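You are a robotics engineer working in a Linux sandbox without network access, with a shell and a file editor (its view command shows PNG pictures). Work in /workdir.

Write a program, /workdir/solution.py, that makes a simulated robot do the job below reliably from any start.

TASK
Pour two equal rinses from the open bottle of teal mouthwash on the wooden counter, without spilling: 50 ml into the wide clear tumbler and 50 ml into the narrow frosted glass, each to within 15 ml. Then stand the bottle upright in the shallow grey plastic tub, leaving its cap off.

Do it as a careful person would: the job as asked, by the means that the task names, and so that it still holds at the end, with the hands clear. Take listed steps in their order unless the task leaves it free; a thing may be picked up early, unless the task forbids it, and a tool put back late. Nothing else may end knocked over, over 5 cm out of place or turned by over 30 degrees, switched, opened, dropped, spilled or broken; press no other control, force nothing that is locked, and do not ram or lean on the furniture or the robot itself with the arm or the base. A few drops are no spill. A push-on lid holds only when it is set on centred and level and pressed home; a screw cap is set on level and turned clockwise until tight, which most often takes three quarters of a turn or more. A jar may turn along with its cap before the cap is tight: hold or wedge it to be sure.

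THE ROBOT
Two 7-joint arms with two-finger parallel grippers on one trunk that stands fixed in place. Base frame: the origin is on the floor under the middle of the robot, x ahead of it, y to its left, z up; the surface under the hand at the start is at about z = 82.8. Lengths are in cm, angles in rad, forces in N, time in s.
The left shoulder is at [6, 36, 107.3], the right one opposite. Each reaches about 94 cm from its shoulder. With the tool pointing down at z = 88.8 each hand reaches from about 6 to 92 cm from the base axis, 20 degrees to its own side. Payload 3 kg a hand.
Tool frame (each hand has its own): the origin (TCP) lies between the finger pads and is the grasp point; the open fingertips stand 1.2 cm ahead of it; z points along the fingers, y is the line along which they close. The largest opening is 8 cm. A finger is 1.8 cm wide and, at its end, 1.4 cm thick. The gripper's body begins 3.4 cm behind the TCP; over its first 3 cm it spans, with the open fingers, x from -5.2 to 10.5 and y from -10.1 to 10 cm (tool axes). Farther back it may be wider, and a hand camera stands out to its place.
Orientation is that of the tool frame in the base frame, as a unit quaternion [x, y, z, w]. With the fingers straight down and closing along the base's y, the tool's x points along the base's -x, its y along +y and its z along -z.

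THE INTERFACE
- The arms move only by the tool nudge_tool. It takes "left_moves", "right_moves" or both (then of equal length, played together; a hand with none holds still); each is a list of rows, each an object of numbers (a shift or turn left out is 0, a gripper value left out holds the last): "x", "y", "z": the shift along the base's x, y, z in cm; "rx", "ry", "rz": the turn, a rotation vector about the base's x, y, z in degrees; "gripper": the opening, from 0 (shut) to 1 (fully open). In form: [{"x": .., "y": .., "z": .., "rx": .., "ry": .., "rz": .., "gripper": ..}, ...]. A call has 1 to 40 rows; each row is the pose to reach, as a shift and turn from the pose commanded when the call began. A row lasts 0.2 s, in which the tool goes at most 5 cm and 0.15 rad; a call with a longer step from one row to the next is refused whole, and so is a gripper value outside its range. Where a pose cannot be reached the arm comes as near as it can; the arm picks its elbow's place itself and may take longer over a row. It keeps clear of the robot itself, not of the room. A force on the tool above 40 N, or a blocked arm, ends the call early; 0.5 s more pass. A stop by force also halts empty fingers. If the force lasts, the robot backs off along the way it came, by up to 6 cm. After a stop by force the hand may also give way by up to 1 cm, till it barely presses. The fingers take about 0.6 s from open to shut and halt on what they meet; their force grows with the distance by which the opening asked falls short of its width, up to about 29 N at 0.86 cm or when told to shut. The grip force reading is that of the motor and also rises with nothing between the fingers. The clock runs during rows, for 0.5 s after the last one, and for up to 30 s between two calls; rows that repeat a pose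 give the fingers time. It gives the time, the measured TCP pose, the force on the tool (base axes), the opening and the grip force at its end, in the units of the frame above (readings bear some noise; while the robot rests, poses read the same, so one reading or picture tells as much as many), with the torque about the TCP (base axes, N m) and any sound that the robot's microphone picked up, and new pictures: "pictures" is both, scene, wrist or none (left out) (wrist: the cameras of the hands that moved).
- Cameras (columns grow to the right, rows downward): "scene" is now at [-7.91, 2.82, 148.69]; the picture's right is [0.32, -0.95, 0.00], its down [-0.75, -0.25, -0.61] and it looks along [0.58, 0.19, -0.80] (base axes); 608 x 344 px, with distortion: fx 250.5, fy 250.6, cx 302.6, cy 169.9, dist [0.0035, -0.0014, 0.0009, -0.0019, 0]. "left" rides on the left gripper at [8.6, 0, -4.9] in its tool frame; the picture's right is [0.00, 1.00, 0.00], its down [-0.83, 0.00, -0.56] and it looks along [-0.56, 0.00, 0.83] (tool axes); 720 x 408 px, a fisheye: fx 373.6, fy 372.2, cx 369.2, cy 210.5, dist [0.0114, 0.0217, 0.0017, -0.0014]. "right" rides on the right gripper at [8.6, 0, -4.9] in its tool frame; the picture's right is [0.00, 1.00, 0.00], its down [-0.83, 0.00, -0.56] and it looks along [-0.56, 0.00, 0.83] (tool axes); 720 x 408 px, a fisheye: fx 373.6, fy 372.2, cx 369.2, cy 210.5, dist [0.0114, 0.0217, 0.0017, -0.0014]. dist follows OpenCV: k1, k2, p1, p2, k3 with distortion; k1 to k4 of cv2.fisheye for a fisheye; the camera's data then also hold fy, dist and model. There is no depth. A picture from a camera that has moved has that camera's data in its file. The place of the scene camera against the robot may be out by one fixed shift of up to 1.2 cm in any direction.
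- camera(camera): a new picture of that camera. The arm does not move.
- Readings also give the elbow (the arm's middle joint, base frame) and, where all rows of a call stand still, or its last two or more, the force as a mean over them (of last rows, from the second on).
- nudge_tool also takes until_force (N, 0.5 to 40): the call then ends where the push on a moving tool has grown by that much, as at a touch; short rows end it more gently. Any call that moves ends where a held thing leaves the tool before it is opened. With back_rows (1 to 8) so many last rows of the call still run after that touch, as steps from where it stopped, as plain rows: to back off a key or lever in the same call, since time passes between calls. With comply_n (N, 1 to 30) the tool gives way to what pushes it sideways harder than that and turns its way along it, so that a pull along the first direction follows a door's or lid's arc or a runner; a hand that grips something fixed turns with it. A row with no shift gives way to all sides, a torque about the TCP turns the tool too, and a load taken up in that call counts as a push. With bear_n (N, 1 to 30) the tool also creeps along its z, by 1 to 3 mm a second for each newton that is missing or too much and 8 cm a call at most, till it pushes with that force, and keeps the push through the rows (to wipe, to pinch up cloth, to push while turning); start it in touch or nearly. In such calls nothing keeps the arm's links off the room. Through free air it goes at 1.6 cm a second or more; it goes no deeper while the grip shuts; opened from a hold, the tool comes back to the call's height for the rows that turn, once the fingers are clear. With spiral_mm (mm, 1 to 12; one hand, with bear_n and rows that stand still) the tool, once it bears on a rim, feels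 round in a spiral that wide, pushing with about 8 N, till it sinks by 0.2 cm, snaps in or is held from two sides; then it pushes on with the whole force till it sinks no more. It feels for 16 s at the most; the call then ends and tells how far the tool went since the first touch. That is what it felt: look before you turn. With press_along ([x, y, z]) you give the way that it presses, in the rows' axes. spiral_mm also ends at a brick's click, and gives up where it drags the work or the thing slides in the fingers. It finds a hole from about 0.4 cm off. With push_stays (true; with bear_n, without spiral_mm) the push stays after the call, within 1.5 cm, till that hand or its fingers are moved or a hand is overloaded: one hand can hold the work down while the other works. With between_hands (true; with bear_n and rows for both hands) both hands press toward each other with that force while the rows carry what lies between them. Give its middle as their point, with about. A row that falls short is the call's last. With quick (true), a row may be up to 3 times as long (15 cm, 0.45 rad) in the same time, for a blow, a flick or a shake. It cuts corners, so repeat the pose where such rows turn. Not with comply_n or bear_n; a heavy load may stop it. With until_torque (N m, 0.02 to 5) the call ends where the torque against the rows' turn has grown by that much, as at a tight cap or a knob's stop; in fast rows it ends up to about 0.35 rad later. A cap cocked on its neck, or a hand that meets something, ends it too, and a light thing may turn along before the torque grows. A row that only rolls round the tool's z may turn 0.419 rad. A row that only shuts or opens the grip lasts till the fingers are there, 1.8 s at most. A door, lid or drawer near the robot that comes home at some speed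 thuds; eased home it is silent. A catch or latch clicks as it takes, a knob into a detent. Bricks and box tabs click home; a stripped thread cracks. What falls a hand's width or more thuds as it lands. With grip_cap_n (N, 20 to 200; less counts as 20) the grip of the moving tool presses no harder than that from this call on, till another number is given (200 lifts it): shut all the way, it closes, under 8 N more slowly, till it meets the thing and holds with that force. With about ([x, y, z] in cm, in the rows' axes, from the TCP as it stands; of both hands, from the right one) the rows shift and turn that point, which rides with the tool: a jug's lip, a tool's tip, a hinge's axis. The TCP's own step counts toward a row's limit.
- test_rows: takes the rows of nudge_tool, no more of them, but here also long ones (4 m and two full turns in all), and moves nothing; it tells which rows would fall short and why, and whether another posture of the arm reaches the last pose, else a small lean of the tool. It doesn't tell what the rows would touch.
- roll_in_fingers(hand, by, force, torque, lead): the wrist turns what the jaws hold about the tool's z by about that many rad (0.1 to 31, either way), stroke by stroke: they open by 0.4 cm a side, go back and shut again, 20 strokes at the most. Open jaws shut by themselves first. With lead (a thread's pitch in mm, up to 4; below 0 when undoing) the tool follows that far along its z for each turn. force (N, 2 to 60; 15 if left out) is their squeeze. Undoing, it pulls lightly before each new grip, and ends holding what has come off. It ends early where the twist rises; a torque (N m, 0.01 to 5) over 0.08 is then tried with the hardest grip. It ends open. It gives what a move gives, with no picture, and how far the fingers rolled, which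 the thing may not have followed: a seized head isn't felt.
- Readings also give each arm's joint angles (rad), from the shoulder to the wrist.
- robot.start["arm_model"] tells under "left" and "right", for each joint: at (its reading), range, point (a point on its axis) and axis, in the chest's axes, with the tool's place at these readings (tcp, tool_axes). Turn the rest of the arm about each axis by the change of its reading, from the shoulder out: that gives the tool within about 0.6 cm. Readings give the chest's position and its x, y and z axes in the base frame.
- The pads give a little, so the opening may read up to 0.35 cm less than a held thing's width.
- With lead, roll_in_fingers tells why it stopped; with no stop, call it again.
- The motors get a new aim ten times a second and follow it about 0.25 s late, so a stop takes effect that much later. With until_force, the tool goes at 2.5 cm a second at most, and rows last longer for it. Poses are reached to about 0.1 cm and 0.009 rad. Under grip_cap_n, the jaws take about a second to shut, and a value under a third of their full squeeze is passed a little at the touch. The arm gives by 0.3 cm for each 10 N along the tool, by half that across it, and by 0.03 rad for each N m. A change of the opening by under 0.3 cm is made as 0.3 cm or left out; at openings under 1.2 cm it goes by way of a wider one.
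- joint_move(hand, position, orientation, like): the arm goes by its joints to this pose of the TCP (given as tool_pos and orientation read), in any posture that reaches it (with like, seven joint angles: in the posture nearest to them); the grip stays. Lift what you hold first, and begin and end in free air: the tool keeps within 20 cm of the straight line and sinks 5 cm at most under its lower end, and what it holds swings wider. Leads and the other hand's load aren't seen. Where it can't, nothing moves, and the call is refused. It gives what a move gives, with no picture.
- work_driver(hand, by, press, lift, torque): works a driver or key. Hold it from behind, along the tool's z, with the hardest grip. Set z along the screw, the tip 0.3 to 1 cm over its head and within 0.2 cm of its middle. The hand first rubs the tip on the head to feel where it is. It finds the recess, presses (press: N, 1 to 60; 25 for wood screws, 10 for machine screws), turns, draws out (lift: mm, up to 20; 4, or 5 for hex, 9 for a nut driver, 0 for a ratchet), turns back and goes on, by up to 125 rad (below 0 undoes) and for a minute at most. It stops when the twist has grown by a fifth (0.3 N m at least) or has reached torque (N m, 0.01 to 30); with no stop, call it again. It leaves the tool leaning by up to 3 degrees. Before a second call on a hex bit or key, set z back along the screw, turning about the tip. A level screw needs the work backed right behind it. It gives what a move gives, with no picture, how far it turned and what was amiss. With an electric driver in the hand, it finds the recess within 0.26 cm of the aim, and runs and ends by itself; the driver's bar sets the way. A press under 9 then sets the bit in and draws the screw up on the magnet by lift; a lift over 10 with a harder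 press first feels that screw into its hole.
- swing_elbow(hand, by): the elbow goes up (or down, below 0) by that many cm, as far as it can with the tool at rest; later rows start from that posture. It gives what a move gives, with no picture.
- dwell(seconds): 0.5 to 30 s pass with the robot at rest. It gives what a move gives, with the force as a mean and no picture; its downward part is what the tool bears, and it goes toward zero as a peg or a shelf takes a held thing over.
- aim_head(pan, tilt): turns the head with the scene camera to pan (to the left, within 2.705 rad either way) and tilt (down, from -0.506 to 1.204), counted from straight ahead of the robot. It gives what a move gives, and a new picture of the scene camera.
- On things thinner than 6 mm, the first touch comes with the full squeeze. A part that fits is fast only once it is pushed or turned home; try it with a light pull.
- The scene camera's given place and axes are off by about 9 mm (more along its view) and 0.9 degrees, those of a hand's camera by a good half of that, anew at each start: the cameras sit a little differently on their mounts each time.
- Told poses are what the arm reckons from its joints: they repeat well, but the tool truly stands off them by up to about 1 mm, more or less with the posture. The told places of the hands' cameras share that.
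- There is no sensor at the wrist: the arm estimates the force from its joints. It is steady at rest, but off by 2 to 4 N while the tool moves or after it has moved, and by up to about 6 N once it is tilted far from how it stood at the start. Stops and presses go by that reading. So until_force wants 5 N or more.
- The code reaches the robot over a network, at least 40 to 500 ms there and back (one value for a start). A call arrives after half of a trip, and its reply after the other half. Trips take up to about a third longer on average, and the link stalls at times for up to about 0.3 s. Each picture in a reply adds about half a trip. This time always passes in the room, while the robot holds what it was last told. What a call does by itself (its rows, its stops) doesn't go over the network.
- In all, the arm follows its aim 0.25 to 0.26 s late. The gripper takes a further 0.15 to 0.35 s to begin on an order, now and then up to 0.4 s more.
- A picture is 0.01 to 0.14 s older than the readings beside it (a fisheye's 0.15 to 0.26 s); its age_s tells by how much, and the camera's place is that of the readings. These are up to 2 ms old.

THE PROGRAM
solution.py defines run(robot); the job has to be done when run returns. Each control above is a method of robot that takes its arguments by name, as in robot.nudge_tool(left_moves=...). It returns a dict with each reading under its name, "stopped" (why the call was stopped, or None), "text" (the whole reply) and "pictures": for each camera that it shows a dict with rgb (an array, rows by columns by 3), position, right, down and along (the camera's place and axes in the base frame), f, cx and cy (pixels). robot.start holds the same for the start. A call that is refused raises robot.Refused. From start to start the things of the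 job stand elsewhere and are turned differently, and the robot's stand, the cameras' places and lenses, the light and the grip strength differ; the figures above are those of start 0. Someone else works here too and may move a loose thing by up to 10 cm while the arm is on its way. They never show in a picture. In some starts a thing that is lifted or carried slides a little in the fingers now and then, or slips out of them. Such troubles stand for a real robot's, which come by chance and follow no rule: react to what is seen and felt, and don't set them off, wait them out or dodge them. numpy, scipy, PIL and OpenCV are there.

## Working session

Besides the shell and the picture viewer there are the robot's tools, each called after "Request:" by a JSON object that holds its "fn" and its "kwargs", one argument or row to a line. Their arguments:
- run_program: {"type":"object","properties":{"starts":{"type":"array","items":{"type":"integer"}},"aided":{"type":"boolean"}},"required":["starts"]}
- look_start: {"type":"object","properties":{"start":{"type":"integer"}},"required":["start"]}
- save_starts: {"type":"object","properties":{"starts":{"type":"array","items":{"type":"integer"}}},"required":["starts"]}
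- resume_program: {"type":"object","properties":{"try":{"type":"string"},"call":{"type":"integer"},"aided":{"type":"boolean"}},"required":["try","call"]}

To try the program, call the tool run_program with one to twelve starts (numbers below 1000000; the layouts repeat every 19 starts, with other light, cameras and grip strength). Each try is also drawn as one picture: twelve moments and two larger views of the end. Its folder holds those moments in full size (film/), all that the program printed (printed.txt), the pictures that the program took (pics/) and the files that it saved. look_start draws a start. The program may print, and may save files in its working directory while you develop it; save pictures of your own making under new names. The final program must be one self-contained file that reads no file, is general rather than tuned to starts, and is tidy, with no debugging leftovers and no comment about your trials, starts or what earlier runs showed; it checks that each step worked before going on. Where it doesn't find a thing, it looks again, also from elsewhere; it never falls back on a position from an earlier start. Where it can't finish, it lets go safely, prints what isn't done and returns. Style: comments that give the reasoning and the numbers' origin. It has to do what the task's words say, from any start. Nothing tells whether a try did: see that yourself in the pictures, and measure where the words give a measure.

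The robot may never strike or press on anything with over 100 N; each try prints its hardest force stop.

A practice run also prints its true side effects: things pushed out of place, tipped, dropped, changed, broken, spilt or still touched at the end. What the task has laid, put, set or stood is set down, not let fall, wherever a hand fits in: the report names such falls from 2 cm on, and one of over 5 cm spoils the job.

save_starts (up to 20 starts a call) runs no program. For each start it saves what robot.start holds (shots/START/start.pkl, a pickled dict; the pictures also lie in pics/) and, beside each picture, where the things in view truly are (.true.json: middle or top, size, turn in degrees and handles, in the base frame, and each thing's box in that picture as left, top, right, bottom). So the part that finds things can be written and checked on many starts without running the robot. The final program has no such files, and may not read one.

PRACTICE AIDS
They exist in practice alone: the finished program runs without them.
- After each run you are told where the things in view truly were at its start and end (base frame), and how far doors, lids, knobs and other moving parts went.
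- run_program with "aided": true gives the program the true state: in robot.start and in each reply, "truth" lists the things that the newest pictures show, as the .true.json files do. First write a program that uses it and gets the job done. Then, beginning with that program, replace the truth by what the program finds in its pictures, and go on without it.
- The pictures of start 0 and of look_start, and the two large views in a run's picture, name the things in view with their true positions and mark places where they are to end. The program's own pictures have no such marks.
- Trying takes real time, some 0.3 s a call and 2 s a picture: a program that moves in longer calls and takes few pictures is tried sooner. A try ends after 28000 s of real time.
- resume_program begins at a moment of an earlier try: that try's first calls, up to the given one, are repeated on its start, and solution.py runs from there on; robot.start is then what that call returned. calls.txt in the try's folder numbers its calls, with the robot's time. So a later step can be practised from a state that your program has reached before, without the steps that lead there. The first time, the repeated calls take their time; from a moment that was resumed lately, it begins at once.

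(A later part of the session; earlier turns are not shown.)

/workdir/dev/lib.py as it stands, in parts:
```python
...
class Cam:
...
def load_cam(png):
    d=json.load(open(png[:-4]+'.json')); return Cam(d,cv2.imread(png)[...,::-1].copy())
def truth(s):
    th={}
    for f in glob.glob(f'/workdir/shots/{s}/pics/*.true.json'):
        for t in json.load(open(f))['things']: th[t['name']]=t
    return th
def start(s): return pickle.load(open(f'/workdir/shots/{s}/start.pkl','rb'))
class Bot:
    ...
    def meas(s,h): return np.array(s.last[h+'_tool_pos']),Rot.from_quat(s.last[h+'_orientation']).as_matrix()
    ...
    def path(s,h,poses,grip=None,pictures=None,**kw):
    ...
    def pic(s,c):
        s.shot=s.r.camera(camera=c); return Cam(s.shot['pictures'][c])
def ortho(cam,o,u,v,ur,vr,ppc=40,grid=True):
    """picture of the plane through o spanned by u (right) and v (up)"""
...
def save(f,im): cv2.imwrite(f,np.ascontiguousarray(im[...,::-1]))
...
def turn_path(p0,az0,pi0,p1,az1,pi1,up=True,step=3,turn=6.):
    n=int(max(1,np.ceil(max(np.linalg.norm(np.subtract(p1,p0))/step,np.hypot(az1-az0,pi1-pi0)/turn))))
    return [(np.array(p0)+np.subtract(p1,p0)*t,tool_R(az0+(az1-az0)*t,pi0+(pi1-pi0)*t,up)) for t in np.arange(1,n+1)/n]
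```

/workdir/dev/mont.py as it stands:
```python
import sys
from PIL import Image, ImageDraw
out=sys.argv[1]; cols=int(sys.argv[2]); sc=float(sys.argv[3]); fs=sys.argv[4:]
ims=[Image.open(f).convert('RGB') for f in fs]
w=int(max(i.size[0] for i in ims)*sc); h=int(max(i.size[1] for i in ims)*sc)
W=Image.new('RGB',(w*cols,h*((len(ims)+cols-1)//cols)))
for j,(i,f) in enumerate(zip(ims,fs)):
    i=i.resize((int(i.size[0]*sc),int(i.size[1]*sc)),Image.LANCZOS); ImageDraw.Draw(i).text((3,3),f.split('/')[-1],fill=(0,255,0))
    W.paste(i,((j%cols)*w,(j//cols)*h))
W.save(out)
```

```bash
cd /workdir/dev
python3 -c "
from lib import *
d='/workdir/runs/004_start5/pics/'
# cross-section from the close top views, and the side view with the level
a=ortho(load_cam(d+'009_left.png'),[64.7,-32.6,82.8],[-0.974,-0.225,0],[0,0,1],(-6,6),(-1,16),40)
c=load_cam('/workdir/runs/002_start0/pics/029_right.png')
b=ortho(c,[62.1,-20.9,82.8+9.8],[0,-1,0],[1,0,0],(-4,4),(-8.5,8.5),40)
e=ortho(load_cam(d+'004_right.png'),[64.7,-32.6,82.8+9.8],[0.225,-0.974,0],[0.974,0.225,0],(-4,4),(-8.5,8.5),40)
f=ortho(load_cam(d+'004_right.png'),[64.7,-32.6,82.8+6.6],[0.225,-0.974,0],[0.974,0.225,0],(-4,4),(-8.5,8.5),40)
im=np.hstack([a,b,e,f]); im=(255*(im/255.)**0.7).astype(np.uint8); save('/tmp/a.png',im)
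g=0.05
for n in (3,4):
  X,Z=np.meshgrid(np.arange(-3.8,3.8,g)+g/2,np.arange(0.2,14.6,g)+g/2)
  A=np.interp(Z,[0,9.6,10.4,12.4,14.6],[3.8,3.8,3.55,1.4,1.4])-0.1; B=(A+.1)*4.2/7.6-0.1
  T=2*B*np.clip(1-np.abs(X/A)**n,0,None)**(1/n)*g*g
  print('n',n,'full',T.sum(),'level->V',[(h,round(T[Z<h].sum())) for h in (5,6,7,8,9,10)])
  print([(t,round(T[(Z-14.6)*np.cos(np.radians(t))-(X-1.3)*np.sin(np.radians(t))<0].sum())) for t in (50,55,60,65,70,75,79,81,84,87,90,93,96,100,105,110)])
"
```

```text
n 3 full 294.96408149488104 level->V [(5, 126), (6, 152), (7, 178), (8, 204), (9, 230), (10, 256)]
[(50, 284), (55, 276), (60, 265), (65, 249), (70, 225), (75, 191), (79, 162), (81, 148), (84, 126), (87, 106), (90, 85), (93, 65), (96, 45), (100, 23), (105, 8), (110, 2)]
n 4 full 309.577109556388 level->V [(5, 132), (6, 159), (7, 187), (8, 214), (9, 242), (10, 269)]
[(50, 297), (55, 289), (60, 277), (65, 260), (70, 234), (75, 198), (79, 169), (81, 155), (84, 134), (87, 113), (90, 92), (93, 71), (96, 51), (100, 26), (105, 10), (110, 3)]
```

View /tmp/a.png

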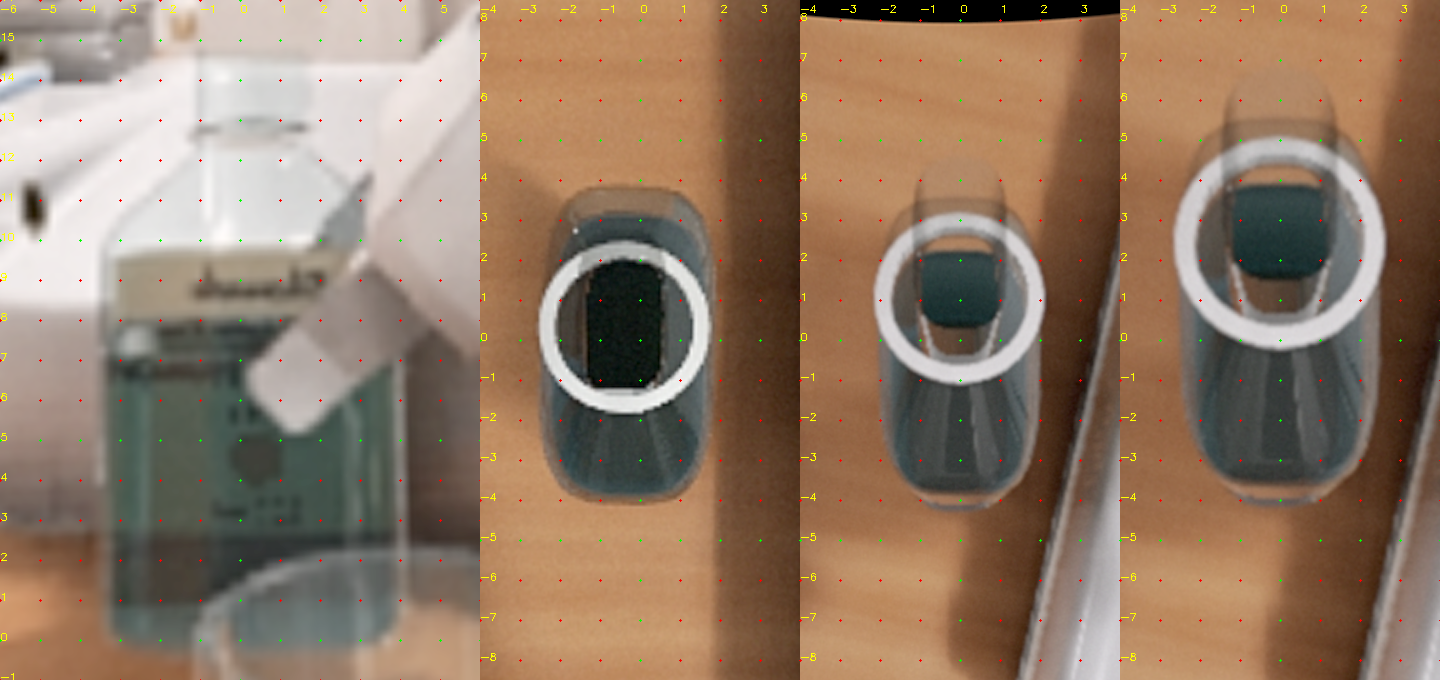

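```bash
cd /workdir/dev
cat > study.py <<'EOF'
from lib import *
import sys
Z=82.8
def offs(s):
    st=start(s); out=[]
    c=Cam(st['pictures']['left']); im=ortho(c,[0,0,85.8],[0,-1,0],[1,0,0],(-45,0),(65,95),4,grid=False).astype(float)
    m=(im[...,1]>0.8*im[...,0])&(im[...,2]<0.6*im[...,1])&(im[...,1]>90)
    n,l,stt,ce=cv2.connectedComponentsWithStats(m.astype(np.uint8)); k=1+np.argmax(stt[1:,4])
    return 5*np.round((np.array([95-ce[k,1]/4,45-ce[k,0]/4])-[75,24])/5)
def nrm(v): return v/np.linalg.norm(v,axis=-1,keepdims=True)
def dot(a,b): return (a*b).sum(-1)
def TR(az,pitch):
    a,p=np.broadcast_arrays(np.radians(az),np.radians(pitch))
    z=np.stack([np.cos(a)*np.cos(p),np.sin(a)*np.cos(p),-np.sin(p)],-1); x=np.stack([np.cos(a)*np.sin(p),np.sin(a)*np.sin(p),np.cos(p)],-1)
    return np.stack([x,np.cross(z,x),z],-1)
def posture(side,p,R):
    S=np.array([6,36*side,107.3]); z=R[...,2]; C=p-20.7*z; w=nrm(nrm(S-C+[0,0,20])-z*dot(nrm(S-C+[0,0,20]),z)[...,None])
    for _ in range(25):
        W=C+8.8*w; d=np.linalg.norm(W-S,axis=-1); e=(W-S)/d[...,None]; n=nrm(np.cross([0,0,1],e)); up=np.cross(e,n)
        dd=np.minimum(d,71.9); b=np.arccos((39.28**2+dd**2-32.66**2)/(2*39.28*dd))
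        E=W-39.28*(np.cos(b)[...,None]*e-np.sin(b)[...,None]*up); b=b+0.2116
        a5=np.cos(b)[...,None]*e-np.sin(b)[...,None]*up
        t=-(a5-z*dot(a5,z)[...,None]); w=nrm(w*0.5+nrm(t))
    err=np.linalg.norm(w-nrm(t),axis=-1)
    q6=np.arccos(np.clip(dot(a5,z),-1,1)); a6=np.cross(z,w)
    a6=np.cross(w,z)*-1
    q5=np.arctan2(dot(np.cross(n,a6),a5),dot(n,a6))
    q7=-side*np.arctan2(dot(np.cross(w,R[...,0]),z),dot(w,R[...,0])); q7=(q7+0.785+np.pi)%(2*np.pi)-np.pi-0.785
    return dict(W=W,E=E,a6=a6,d=d,q5=q5,q6=q6,q7=q7,err=err)
HAND=np.array([(0,4.8,0,1.2),(0,-4.8,0,1.2),(0,5.6,-2.3,1.3),(0,-5.6,-2.3,1.3)]+[(0,y,-5,1.7) for y in np.linspace(-8.6,8.6,7)]+[(0,y,-8.3,2.7) for y in np.linspace(-7.6,7.6,5)]+[(-4,0,-5.8,2),(-4,0,-7.4,2),(9.3,0,-6.8,2.3),(0,0,-13.5,4.8),(0,0,-18,5),(0,0,-25,5.2)])
def clear(P,r,obst):
    c=P[...,2]-Z-r
    for o in obst:
        if o[0]=='c': h=np.hypot(P[...,0]-o[1],P[...,1]-o[2])-o[3]; v=P[...,2]-Z-o[4]
        else:
            dx=np.maximum(o[1]-P[...,0],P[...,0]-o[2]); dy=np.maximum(o[3]-P[...,1],P[...,1]-o[4]); h=np.where((dx>0)&(dy>0),np.hypot(dx,dy),np.maximum(dx,dy)); v=P[...,2]-Z-o[5]
        c=np.minimum(c,np.where((h>0)&(v>0),np.hypot(h,v),np.maximum(h,v))-r)
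    return c.min(-1)
def ok(side,p,R,obst,extra=None,eobst=None):
    k=posture(side,p,R)
    P=p[...,None,:]+np.einsum('...ij,kj->...ki',R,HAND[:,:3]); c=clear(P,HAND[:,3],obst)
    inn=-side*k['a6']
    A=np.stack([k['W'],k['W']+8*inn,k['W']*.7+k['E']*.3+4*inn,k['W']*.5+k['E']*.5],-2); c=np.minimum(c,clear(A,np.array([5.8,5,6.5,6.5]),obst)-0.5)
    if extra is not None:
        c=np.minimum(c,clear(p[...,None,:]+np.einsum('...ij,kj->...ki',R,extra[:,:3]),extra[:,3],eobst))
    kin=(k['d']<70.5)&(k['d']>25)&(k['q6']>Q6)&(k['q6']<2.95)&(np.abs(k['q5'])<2.4)&(k['q7']>-3.55)&(k['q7']<1.98)&(k['err']<0.02)
    return kin,c,k
Q6=0.15
def b2t(X,Zb,al,gx,gz):
    a=np.radians(al); dx,dz=np.asarray(X)-gx,np.asarray(Zb)-gz
    return np.stack([dx*np.sin(a)+dz*np.cos(a),0*dx,dx*np.cos(a)-dz*np.sin(a)],-1)
if __name__=='__main__':
  k=posture(-1,np.array([55,-15,102.]),TR(-90,45)); print(k)
  for al,gx,gz in((45,-1.7,8),(55,-1.8,8.4)):
    print('ALPHA',al)
    for s in range(19):
        T=truth(s); o=offs(s); B,G,N,U=[np.array(T[n]['centre'][:2]+[Z]) for n in('mouthwash bottle','rinsing cup','toothbrush glass','drip tub')]
        room=[('b',94.5+o[0],200,-200,200,200),('b',47+o[0],200,-90+o[1],-27.5+o[1],8.3),('b',78+o[0],200,-70+o[1],-53+o[1],22),('c',85+o[0],27+o[1],3.6,18),('b',69+o[0],200,35+o[1],60+o[1],7)]
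        g=('c',G[0],G[1],4,9.2); n=('c',N[0],N[1],2.5,10.5); u=('c',U[0],U[1],8,2.8)
        body=np.c_[b2t([-1.7,1.7,-1.7,1.7,1.7],[2,2,8,8,5],al,gx,gz),[2.3]*5]
        line=f'{s:2d} {o}'
        for side,nm in((-1,'R'),(1,'L')):
            az=T['mouthwash bottle']['yaw']+np.array([0,180.]); R=TR(az,al); p=B-R@b2t(0,0,al,gx,gz)
            kin,c,k=ok(side,p,R,room+[g,n,u]); kin2,c2,_=ok(side,p-6*R[...,2],R,room+[g,n,u])
            line+=f' | {nm} pick '+' '.join(f'{min(a,b):4.1f}' if x and y else '  - ' for x,y,a,b in zip(kin,kin2,c,c2))
            for C,h,oth,ths in((G,12.5,n,(68,80,90)),(N,13,g,(72,85,98))):
                az=np.arange(0,360,10.); good=np.ones(36,bool)
                for th in ths:
                    R=TR(az,al+th); p=C+[0,0,h+max(0,80-th)*0.08]-R@b2t(1.3,14.6,al,gx,gz)
                    kin,c,k=ok(side,p,R,room+[oth,u],body,room+[oth,u]); good&=kin&(c>1.0)&(k['q6']>0.4)
                line+=f' pour {good.sum():2d}'
            az=(T['drip tub']['yaw']+90+np.array([0,180.])[:,None]+np.arange(-20,21,10)).ravel(); R=TR(az,al); p=U+[0,0,.3]-R@b2t(0,0,al,gx,gz)
            kin,c,k=ok(side,p,R,room+[g,n]); line+=f' tub {(kin&(c>1)).sum():2d}'
        print(line)
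EOF
python3 study.py
```

```text
{'W': array([ 49.03957388,  -4.94073412, 121.21495486]), 'E': array([ 19.36679303, -26.35392916, 135.49499532]), 'a6': array([-0.73568747,  0.47893838, -0.47893838]), 'd': np.float64(54.869926964896464), 'q5': np.float64(-0.6113335091966409), 'q6': np.float64(1.5263844377334468), 'q7': np.float64(-0.7441152149831803), 'err': np.float64(1.5700924586837752e-16)}
ALPHA 45
 0 [-0. -0.] | R pick  0.4   -  pour 10 pour 10 tub  7 | L pick  0.4   -  pour 16 pour 10 tub  9
 1 [ 5. -5.] | R pick   -    -  pour 16 pour 16 tub  9 | L pick   -    -  pour 17 pour 18 tub  2
 2 [10.  0.] | R pick   -    -  pour 11 pour  0 tub  3 | L pick   -    -  pour 17 pour 12 tub  4
 3 [ 5. -5.] | R pick   -   5.4 pour 17 pour 17 tub  3 | L pick  2.3   -  pour 17 pour 17 tub  0
 4 [ -0. -10.] | R pick   -   3.2 pour  9 pour 17 tub 10 | L pick  2.0  3.2 pour 11 pour 17 tub  5
 5 [  5. -10.] | R pick   -    -  pour 19 pour 11 tub  5 | L pick   -    -  pour 14 pour 15 tub  0
 6 [ 10. -10.] | R pick  6.8  6.1 pour 12 pour 10 tub  6 | L pick  6.8   -  pour 13 pour  0 tub  0
 7 [5. 0.] | R pick   -   2.4 pour 14 pour 12 tub  5 | L pick  0.1  2.4 pour 16 pour 16 tub  4
 8 [  5. -10.] | R pick  3.6   -  pour 19 pour 13 tub  8 | L pick   -    -  pour 18 pour 17 tub  5
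 9 [ 5. -5.] | R pick   -  -1.0 pour 15 pour  0 tub  8 | L pick   -    -  pour 15 pour 12 tub  5
10 [10. -0.] | R pick  5.8  6.8 pour 11 pour  0 tub  4 | L pick   -    -  pour 20 pour 14 tub  0
11 [ -0. -10.] | R pick  4.6 -0.3 pour  0 pour 17 tub  9 | L pick  4.6   -  pour 16 pour 17 tub  5
12 [10. -5.] | R pick  6.8 -0.3 pour 20 pour 12 tub  3 | L pick   -  -0.3 pour 20 pour  9 tub  1
13 [-0. -0.] | R pick  2.4  2.2 pour 16 pour  7 tub  7 | L pick  2.4   -  pour 13 pour 16 tub  3
14 [ 5. -5.] | R pick  2.6  6.8 pour 16 pour  0 tub  4 | L pick   -   6.8 pour 18 pour  0 tub  0
15 [  5. -10.] | R pick  1.5   -  pour 20 pour 13 tub  5 | L pick   -   1.9 pour 19 pour 13 tub  2
16 [-0.  0.] | R pick  1.6 -1.1 pour 14 pour 10 tub  5 | L pick  1.6   -  pour 18 pour 14 tub  5
17 [ 10. -10.] | R pick   -   0.4 pour 20 pour 11 tub  2 | L pick  2.6  0.4 pour 17 pour 14 tub  4
18 [  5. -10.] | R pick -1.2  2.2 pour 17 pour 17 tub  6 | L pick   -   2.2 pour 14 pour 17 tub  0
ALPHA 55
 0 [-0. -0.] | R pick   -   0.6 pour  9 pour 10 tub  7 | L pick  0.6   -  pour 17 pour 10 tub 10
 1 [ 5. -5.] | R pick   -    -  pour 12 pour 16 tub 10 | L pick   -    -  pour 13 pour 12 tub  5
 2 [10.  0.] | R pick   -    -  pour 11 pour  0 tub  5 | L pick   -    -  pour 17 pour  8 tub  5
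 3 [ 5. -5.] | R pick  3.5  7.2 pour 11 pour 17 tub  5 | L pick  3.5   -  pour  7 pour 12 tub  0
 4 [ -0. -10.] | R pick   -   3.3 pour  9 pour 17 tub 10 | L pick  2.8  3.3 pour 10 pour 17 tub  3
 5 [  5. -10.] | R pick   -  -0.6 pour 15 pour 11 tub  5 | L pick   -    -  pour 11 pour  7 tub  0
 6 [ 10. -10.] | R pick  7.2  6.3 pour 12 pour  6 tub  9 | L pick   -    -  pour 10 pour  0 tub  0
 7 [5. 0.] | R pick  1.0  2.7 pour 12 pour  8 tub  8 | L pick  1.0  2.7 pour 17 pour 11 tub  2
 8 [  5. -10.] | R pick  3.7   -  pour 17 pour  8 tub  7 | L pick   -    -  pour 11 pour 17 tub  5
 9 [ 5. -5.] | R pick   -   0.6 pour 14 pour  0 tub  6 | L pick   -    -  pour 13 pour 10 tub  5
10 [10. -0.] | R pick  7.2  7.2 pour  8 pour  0 tub  6 | L pick   -    -  pour 17 pour  7 tub  0
11 [ -0. -10.] | R pick  5.5  0.8 pour  9 pour 12 tub  9 | L pick  5.5   -  pour 16 pour 17 tub  5
12 [10. -5.] | R pick  7.2  1.1 pour  9 pour 12 tub  2 | L pick  7.2  1.1 pour 17 pour  9 tub  0
13 [-0. -0.] | R pick  3.1  3.0 pour  7 pour  3 tub  8 | L pick  3.1   -  pour 11 pour  6 tub  3
14 [ 5. -5.] | R pick  4.0  7.2 pour 12 pour  8 tub  4 | L pick   -   7.2 pour 17 pour  1 tub  0
15 [  5. -10.] | R pick  1.9   -  pour 18 pour 12 tub  5 | L pick   -   2.1 pour 17 pour 13 tub  2
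16 [-0.  0.] | R pick  1.7 -1.1 pour 12 pour  5 tub  5 | L pick  1.7   -  pour 17 pour 11 tub  5
17 [ 10. -10.] | R pick   -   0.7 pour 17 pour 11 tub  5 | L pick  2.6  0.7 pour 13 pour  8 tub  5
18 [  5. -10.] | R pick -1.1  2.3 pour 11 pour 17 tub  7 | L pick   -   2.3 pour 13 pour 12 tub  0
```

```bash
cd /workdir
cat > solution.py <<'EOF'
import sys, os
sys.path.insert(0,'/workdir/dev')
from lib import *
def run(robot):
    b=Bot(robot)
    c={h:(b.cmd[h][0],180,90) for h in('left','right')}
    def go(h,p,az,pi,**k):
        b.path(h,turn_path(*c[h],p,az,pi,step=4,turn=8),**k); c[h]=(np.array(p),az,pi)
    go('left',[42,42,122],180,90)
    for h,s in(('right',-1),('left',1)):
        for x,y,z,look,lean in((66,25,117,-85,8),(52,22,114,-35,5),(48,2,120,0,5),(56,-9,113,50,5)):
            go(h,[x,s*y-3,z],180+s*look,90-lean,hold=2) if False else go(h,[x,s*y-3,z],180+s*look,90-lean)
            b.pic(h)
        go(h,[42,42*s,122],180,90)
    json.dump(robot.start['truth'],open('truth.json','w'))
EOF
```

```text
(no output)
```

Request:
{"fn": "run_program", "kwargs": {
  "starts": [3,14],
  "aided": true
}}

```text
start 3: the program ran to its end; ended at 29 s after 19 calls; force stops 0; side effects: none; picture: runs/006_start3/film.png
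truly, at the start (base frame, cm): mouthwash bottle middle [68.5, -15.1, 90.1], turned -110.0 degrees; rinsing cup middle [62.3, 0.2, 87.4], turned 103.0 degrees; toothbrush glass middle [49.8, -8.0, 88.1], turned -30.0 degrees; drip tub middle [90.1, -13.3, 84.2], turned 89.0 degrees; soap dispenser pump middle [88.8, 22.0, 98.8], slid to -0.0 (shut 0.0, open 1.4)
truly, at the end (base frame, cm): mouthwash bottle middle [68.5, -15.1, 90.1], turned -110.0 degrees; rinsing cup middle [62.3, 0.2, 87.4], turned 103.0 degrees; toothbrush glass middle [49.8, -8.0, 88.1], turned -30.0 degrees; drip tub middle [90.1, -13.3, 84.2], turned 89.0 degrees
truly, parts that move: soap dispenser pump slides from 0 (shut) to 14 (open) mm: -0 at the start, -0 to -0 on the way, -0 at the end; ultraviolet box start button slides from 0 (shut) to 3 (open) mm: -0 at the start, -0 to -0 on the way, -0 at the end; ultraviolet box lid turns from 0 (shut) to 100 (open) degrees: -0 at the start, -0 to -0 on the way, -0 at the end

start 14: the program ran to its end; ended at 28 s after 19 calls; force stops 0; side effects: none; picture: runs/006_start14/film.png
truly, at the start (base frame, cm): mouthwash bottle middle [53.4, -18.7, 90.1], turned 98.0 degrees; rinsing cup middle [52.6, 16.2, 87.4], turned -122.0 degrees; toothbrush glass middle [79.2, -2.2, 88.1], turned 139.0 degrees; drip tub middle [80.0, -24.6, 84.2], turned -112.0 degrees
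truly, at the end (base frame, cm): mouthwash bottle middle [53.4, -18.7, 90.1], turned 98.0 degrees; rinsing cup middle [52.6, 16.2, 87.4], turned -122.0 degrees; toothbrush glass middle [79.2, -2.2, 88.1], turned 139.0 degrees; drip tub middle [80.0, -24.6, 84.2], turned -112.0 degrees
truly, parts that move: soap dispenser pump slides from 0 (shut) to 14 (open) mm: -0 at the start, -0 to -0 on the way, -0 at the end; ultraviolet box start button slides from 0 (shut) to 3 (open) mm: -0 at the start, -0 to -0 on the way, -0 at the end; ultraviolet box lid turns from 0 (shut) to 100 (open) degrees: -0 at the start, -0 to -0 on the way, -0 at the end
```

```bash
cd /workdir && d=$(ls -d runs/*start3 | tail -1); cat $d/printed.txt; python3 dev/mont.py /tmp/a.png 3 0.75 $(ls $d/pics/*.png | tail -8)
```

```text
(no output)
```

View /tmp/a.png

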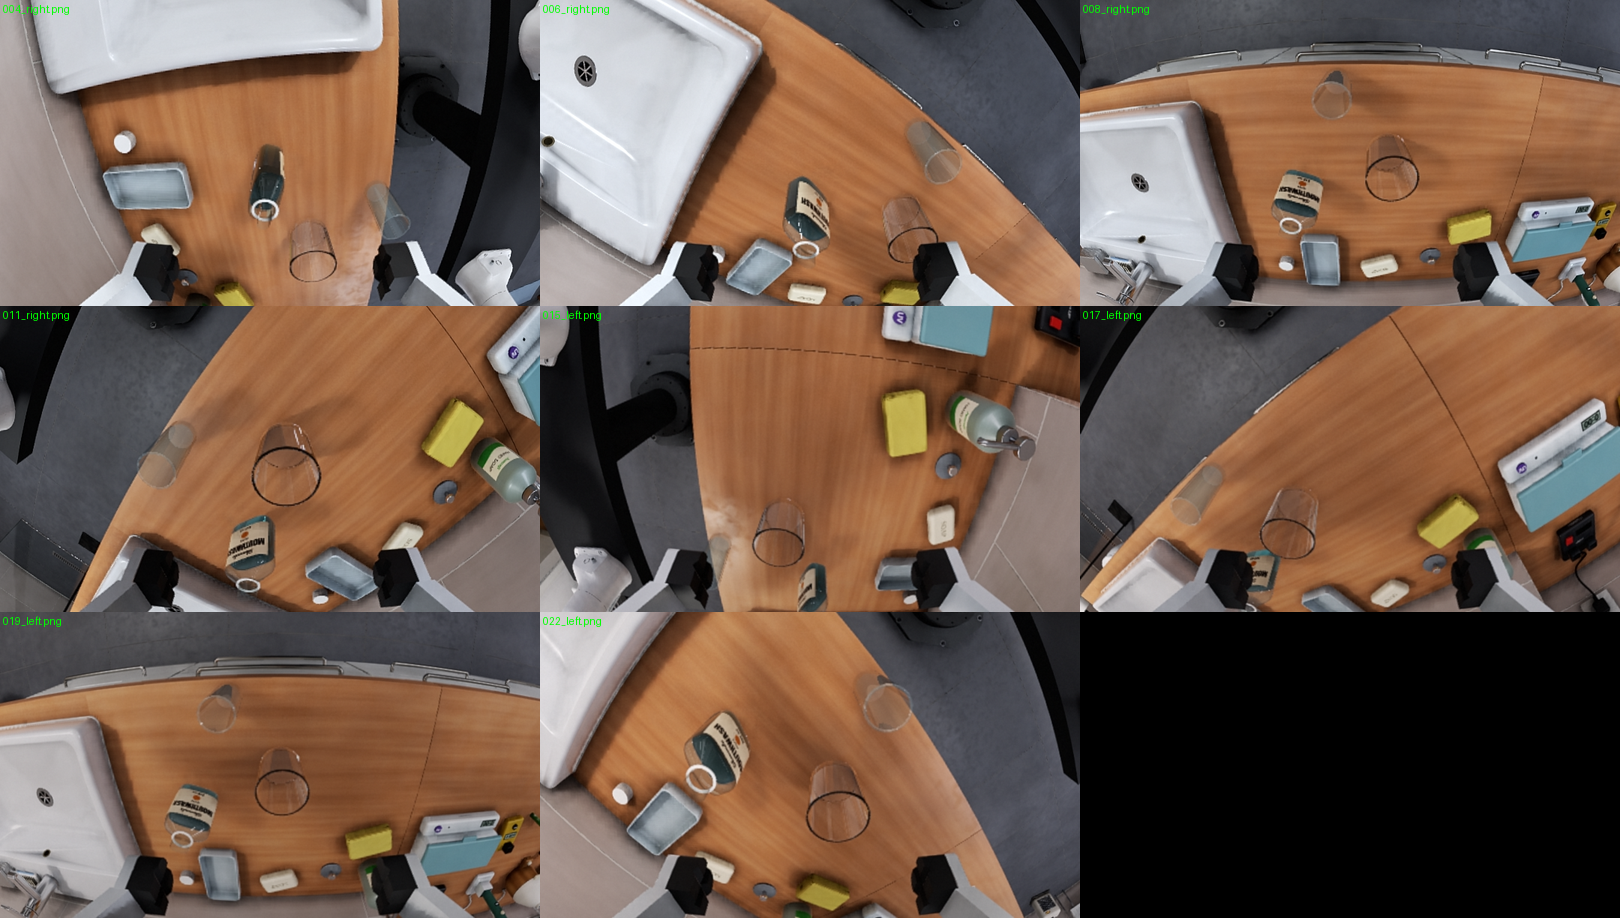

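```bash
cd /workdir && cat > solution.py <<'EOF'
import sys, os
sys.path.insert(0,'/workdir/dev')
from lib import *
NAMES=('mouthwash bottle','rinsing cup','toothbrush glass','drip tub')
def run(robot):
    b=Bot(robot); T={}; log=[]; out=open('log.txt','w')
    c={h:(b.cmd[h][0],180,90) for h in('left','right')}
    def upd(r,tag):
        for t in r.get('truth',[]):
            if t['name'] in NAMES:
                if t['name'] in T and T[t['name']]!=t: print(tag,t['name'],t['centre'],t['yaw'],t['tilt'],file=out)
                T[t['name']]=t
    upd(robot.start,'start')
    def go(h,p,az,pi,step=4,tag='',**k):
        b.path(h,turn_path(*c[h],p,az,pi,step=step,turn=8),**k); c[h]=(np.array(p),az,pi); upd(b.last,tag)
    def pic(h,tag):
        b.pic(h); upd(b.shot,tag); log.append((tag,h,b.shot['pictures'][h],b.meas(h),dict(T)))
    go('left',[42,42,122],180,90)
    for h,s in(('right',-1),('left',1)):
        for x,y,z,look,lean in((67,18,119,-85,8),(54,17,116,-35,8),(49,0,121,0,5),(58,-8,117,50,8)):
            go(h,[x,s*y-4,z],180+s*look,90-lean); pic(h,'survey')
        go(h,[42,42*s,122],180,90)
    t=T[NAMES[0]]; B=np.array(t['centre'][:2]+[82.8]); az=(t['yaw']-90)%180+90+20; az-=20
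    go('right',B+[0,0,22],az,90,tag='over',grip=0.5); pic('right','over')
    t=T[NAMES[0]]; B=np.array(t['centre'][:2]+[82.8]); az=(t['yaw']-90)%180+90
    go('right',B+[0,0,22],az,90,tag='over2')
    go('right',B+[0,0,14.2],az,90,step=1.5,tag='down'); pic('right','neck')
    r=b.go('right',grip=0); upd(r,'shut'); print('width',r['right_gripper_width'],r['right_grasp_force'],file=out)
    go('right',B+[0,0,17],az,90,step=1,tag='lift'); pic('right','lifted')
    go('right',B+[0,0,27],az,90,step=2,tag='lift2')
    go('right',B+[0,0,27],az+40,90,tag='turn'); print('width',b.last['right_gripper_width'],file=out)
    go('right',B+[0,0,16],az+40,90,step=2,tag='lower')
    go('right',B+[0,0,14.1],az+40,90,step=.5,tag='set',until_force=8); print(b.last['stopped'],b.last['right_force'],file=out)
    b.go('right',grip=0.5); go('right',B+[0,0,22],az+40,90,tag='off')
    pickle.dump(log,open('log.pkl','wb'))
EOF
```

```text
(no output)
```

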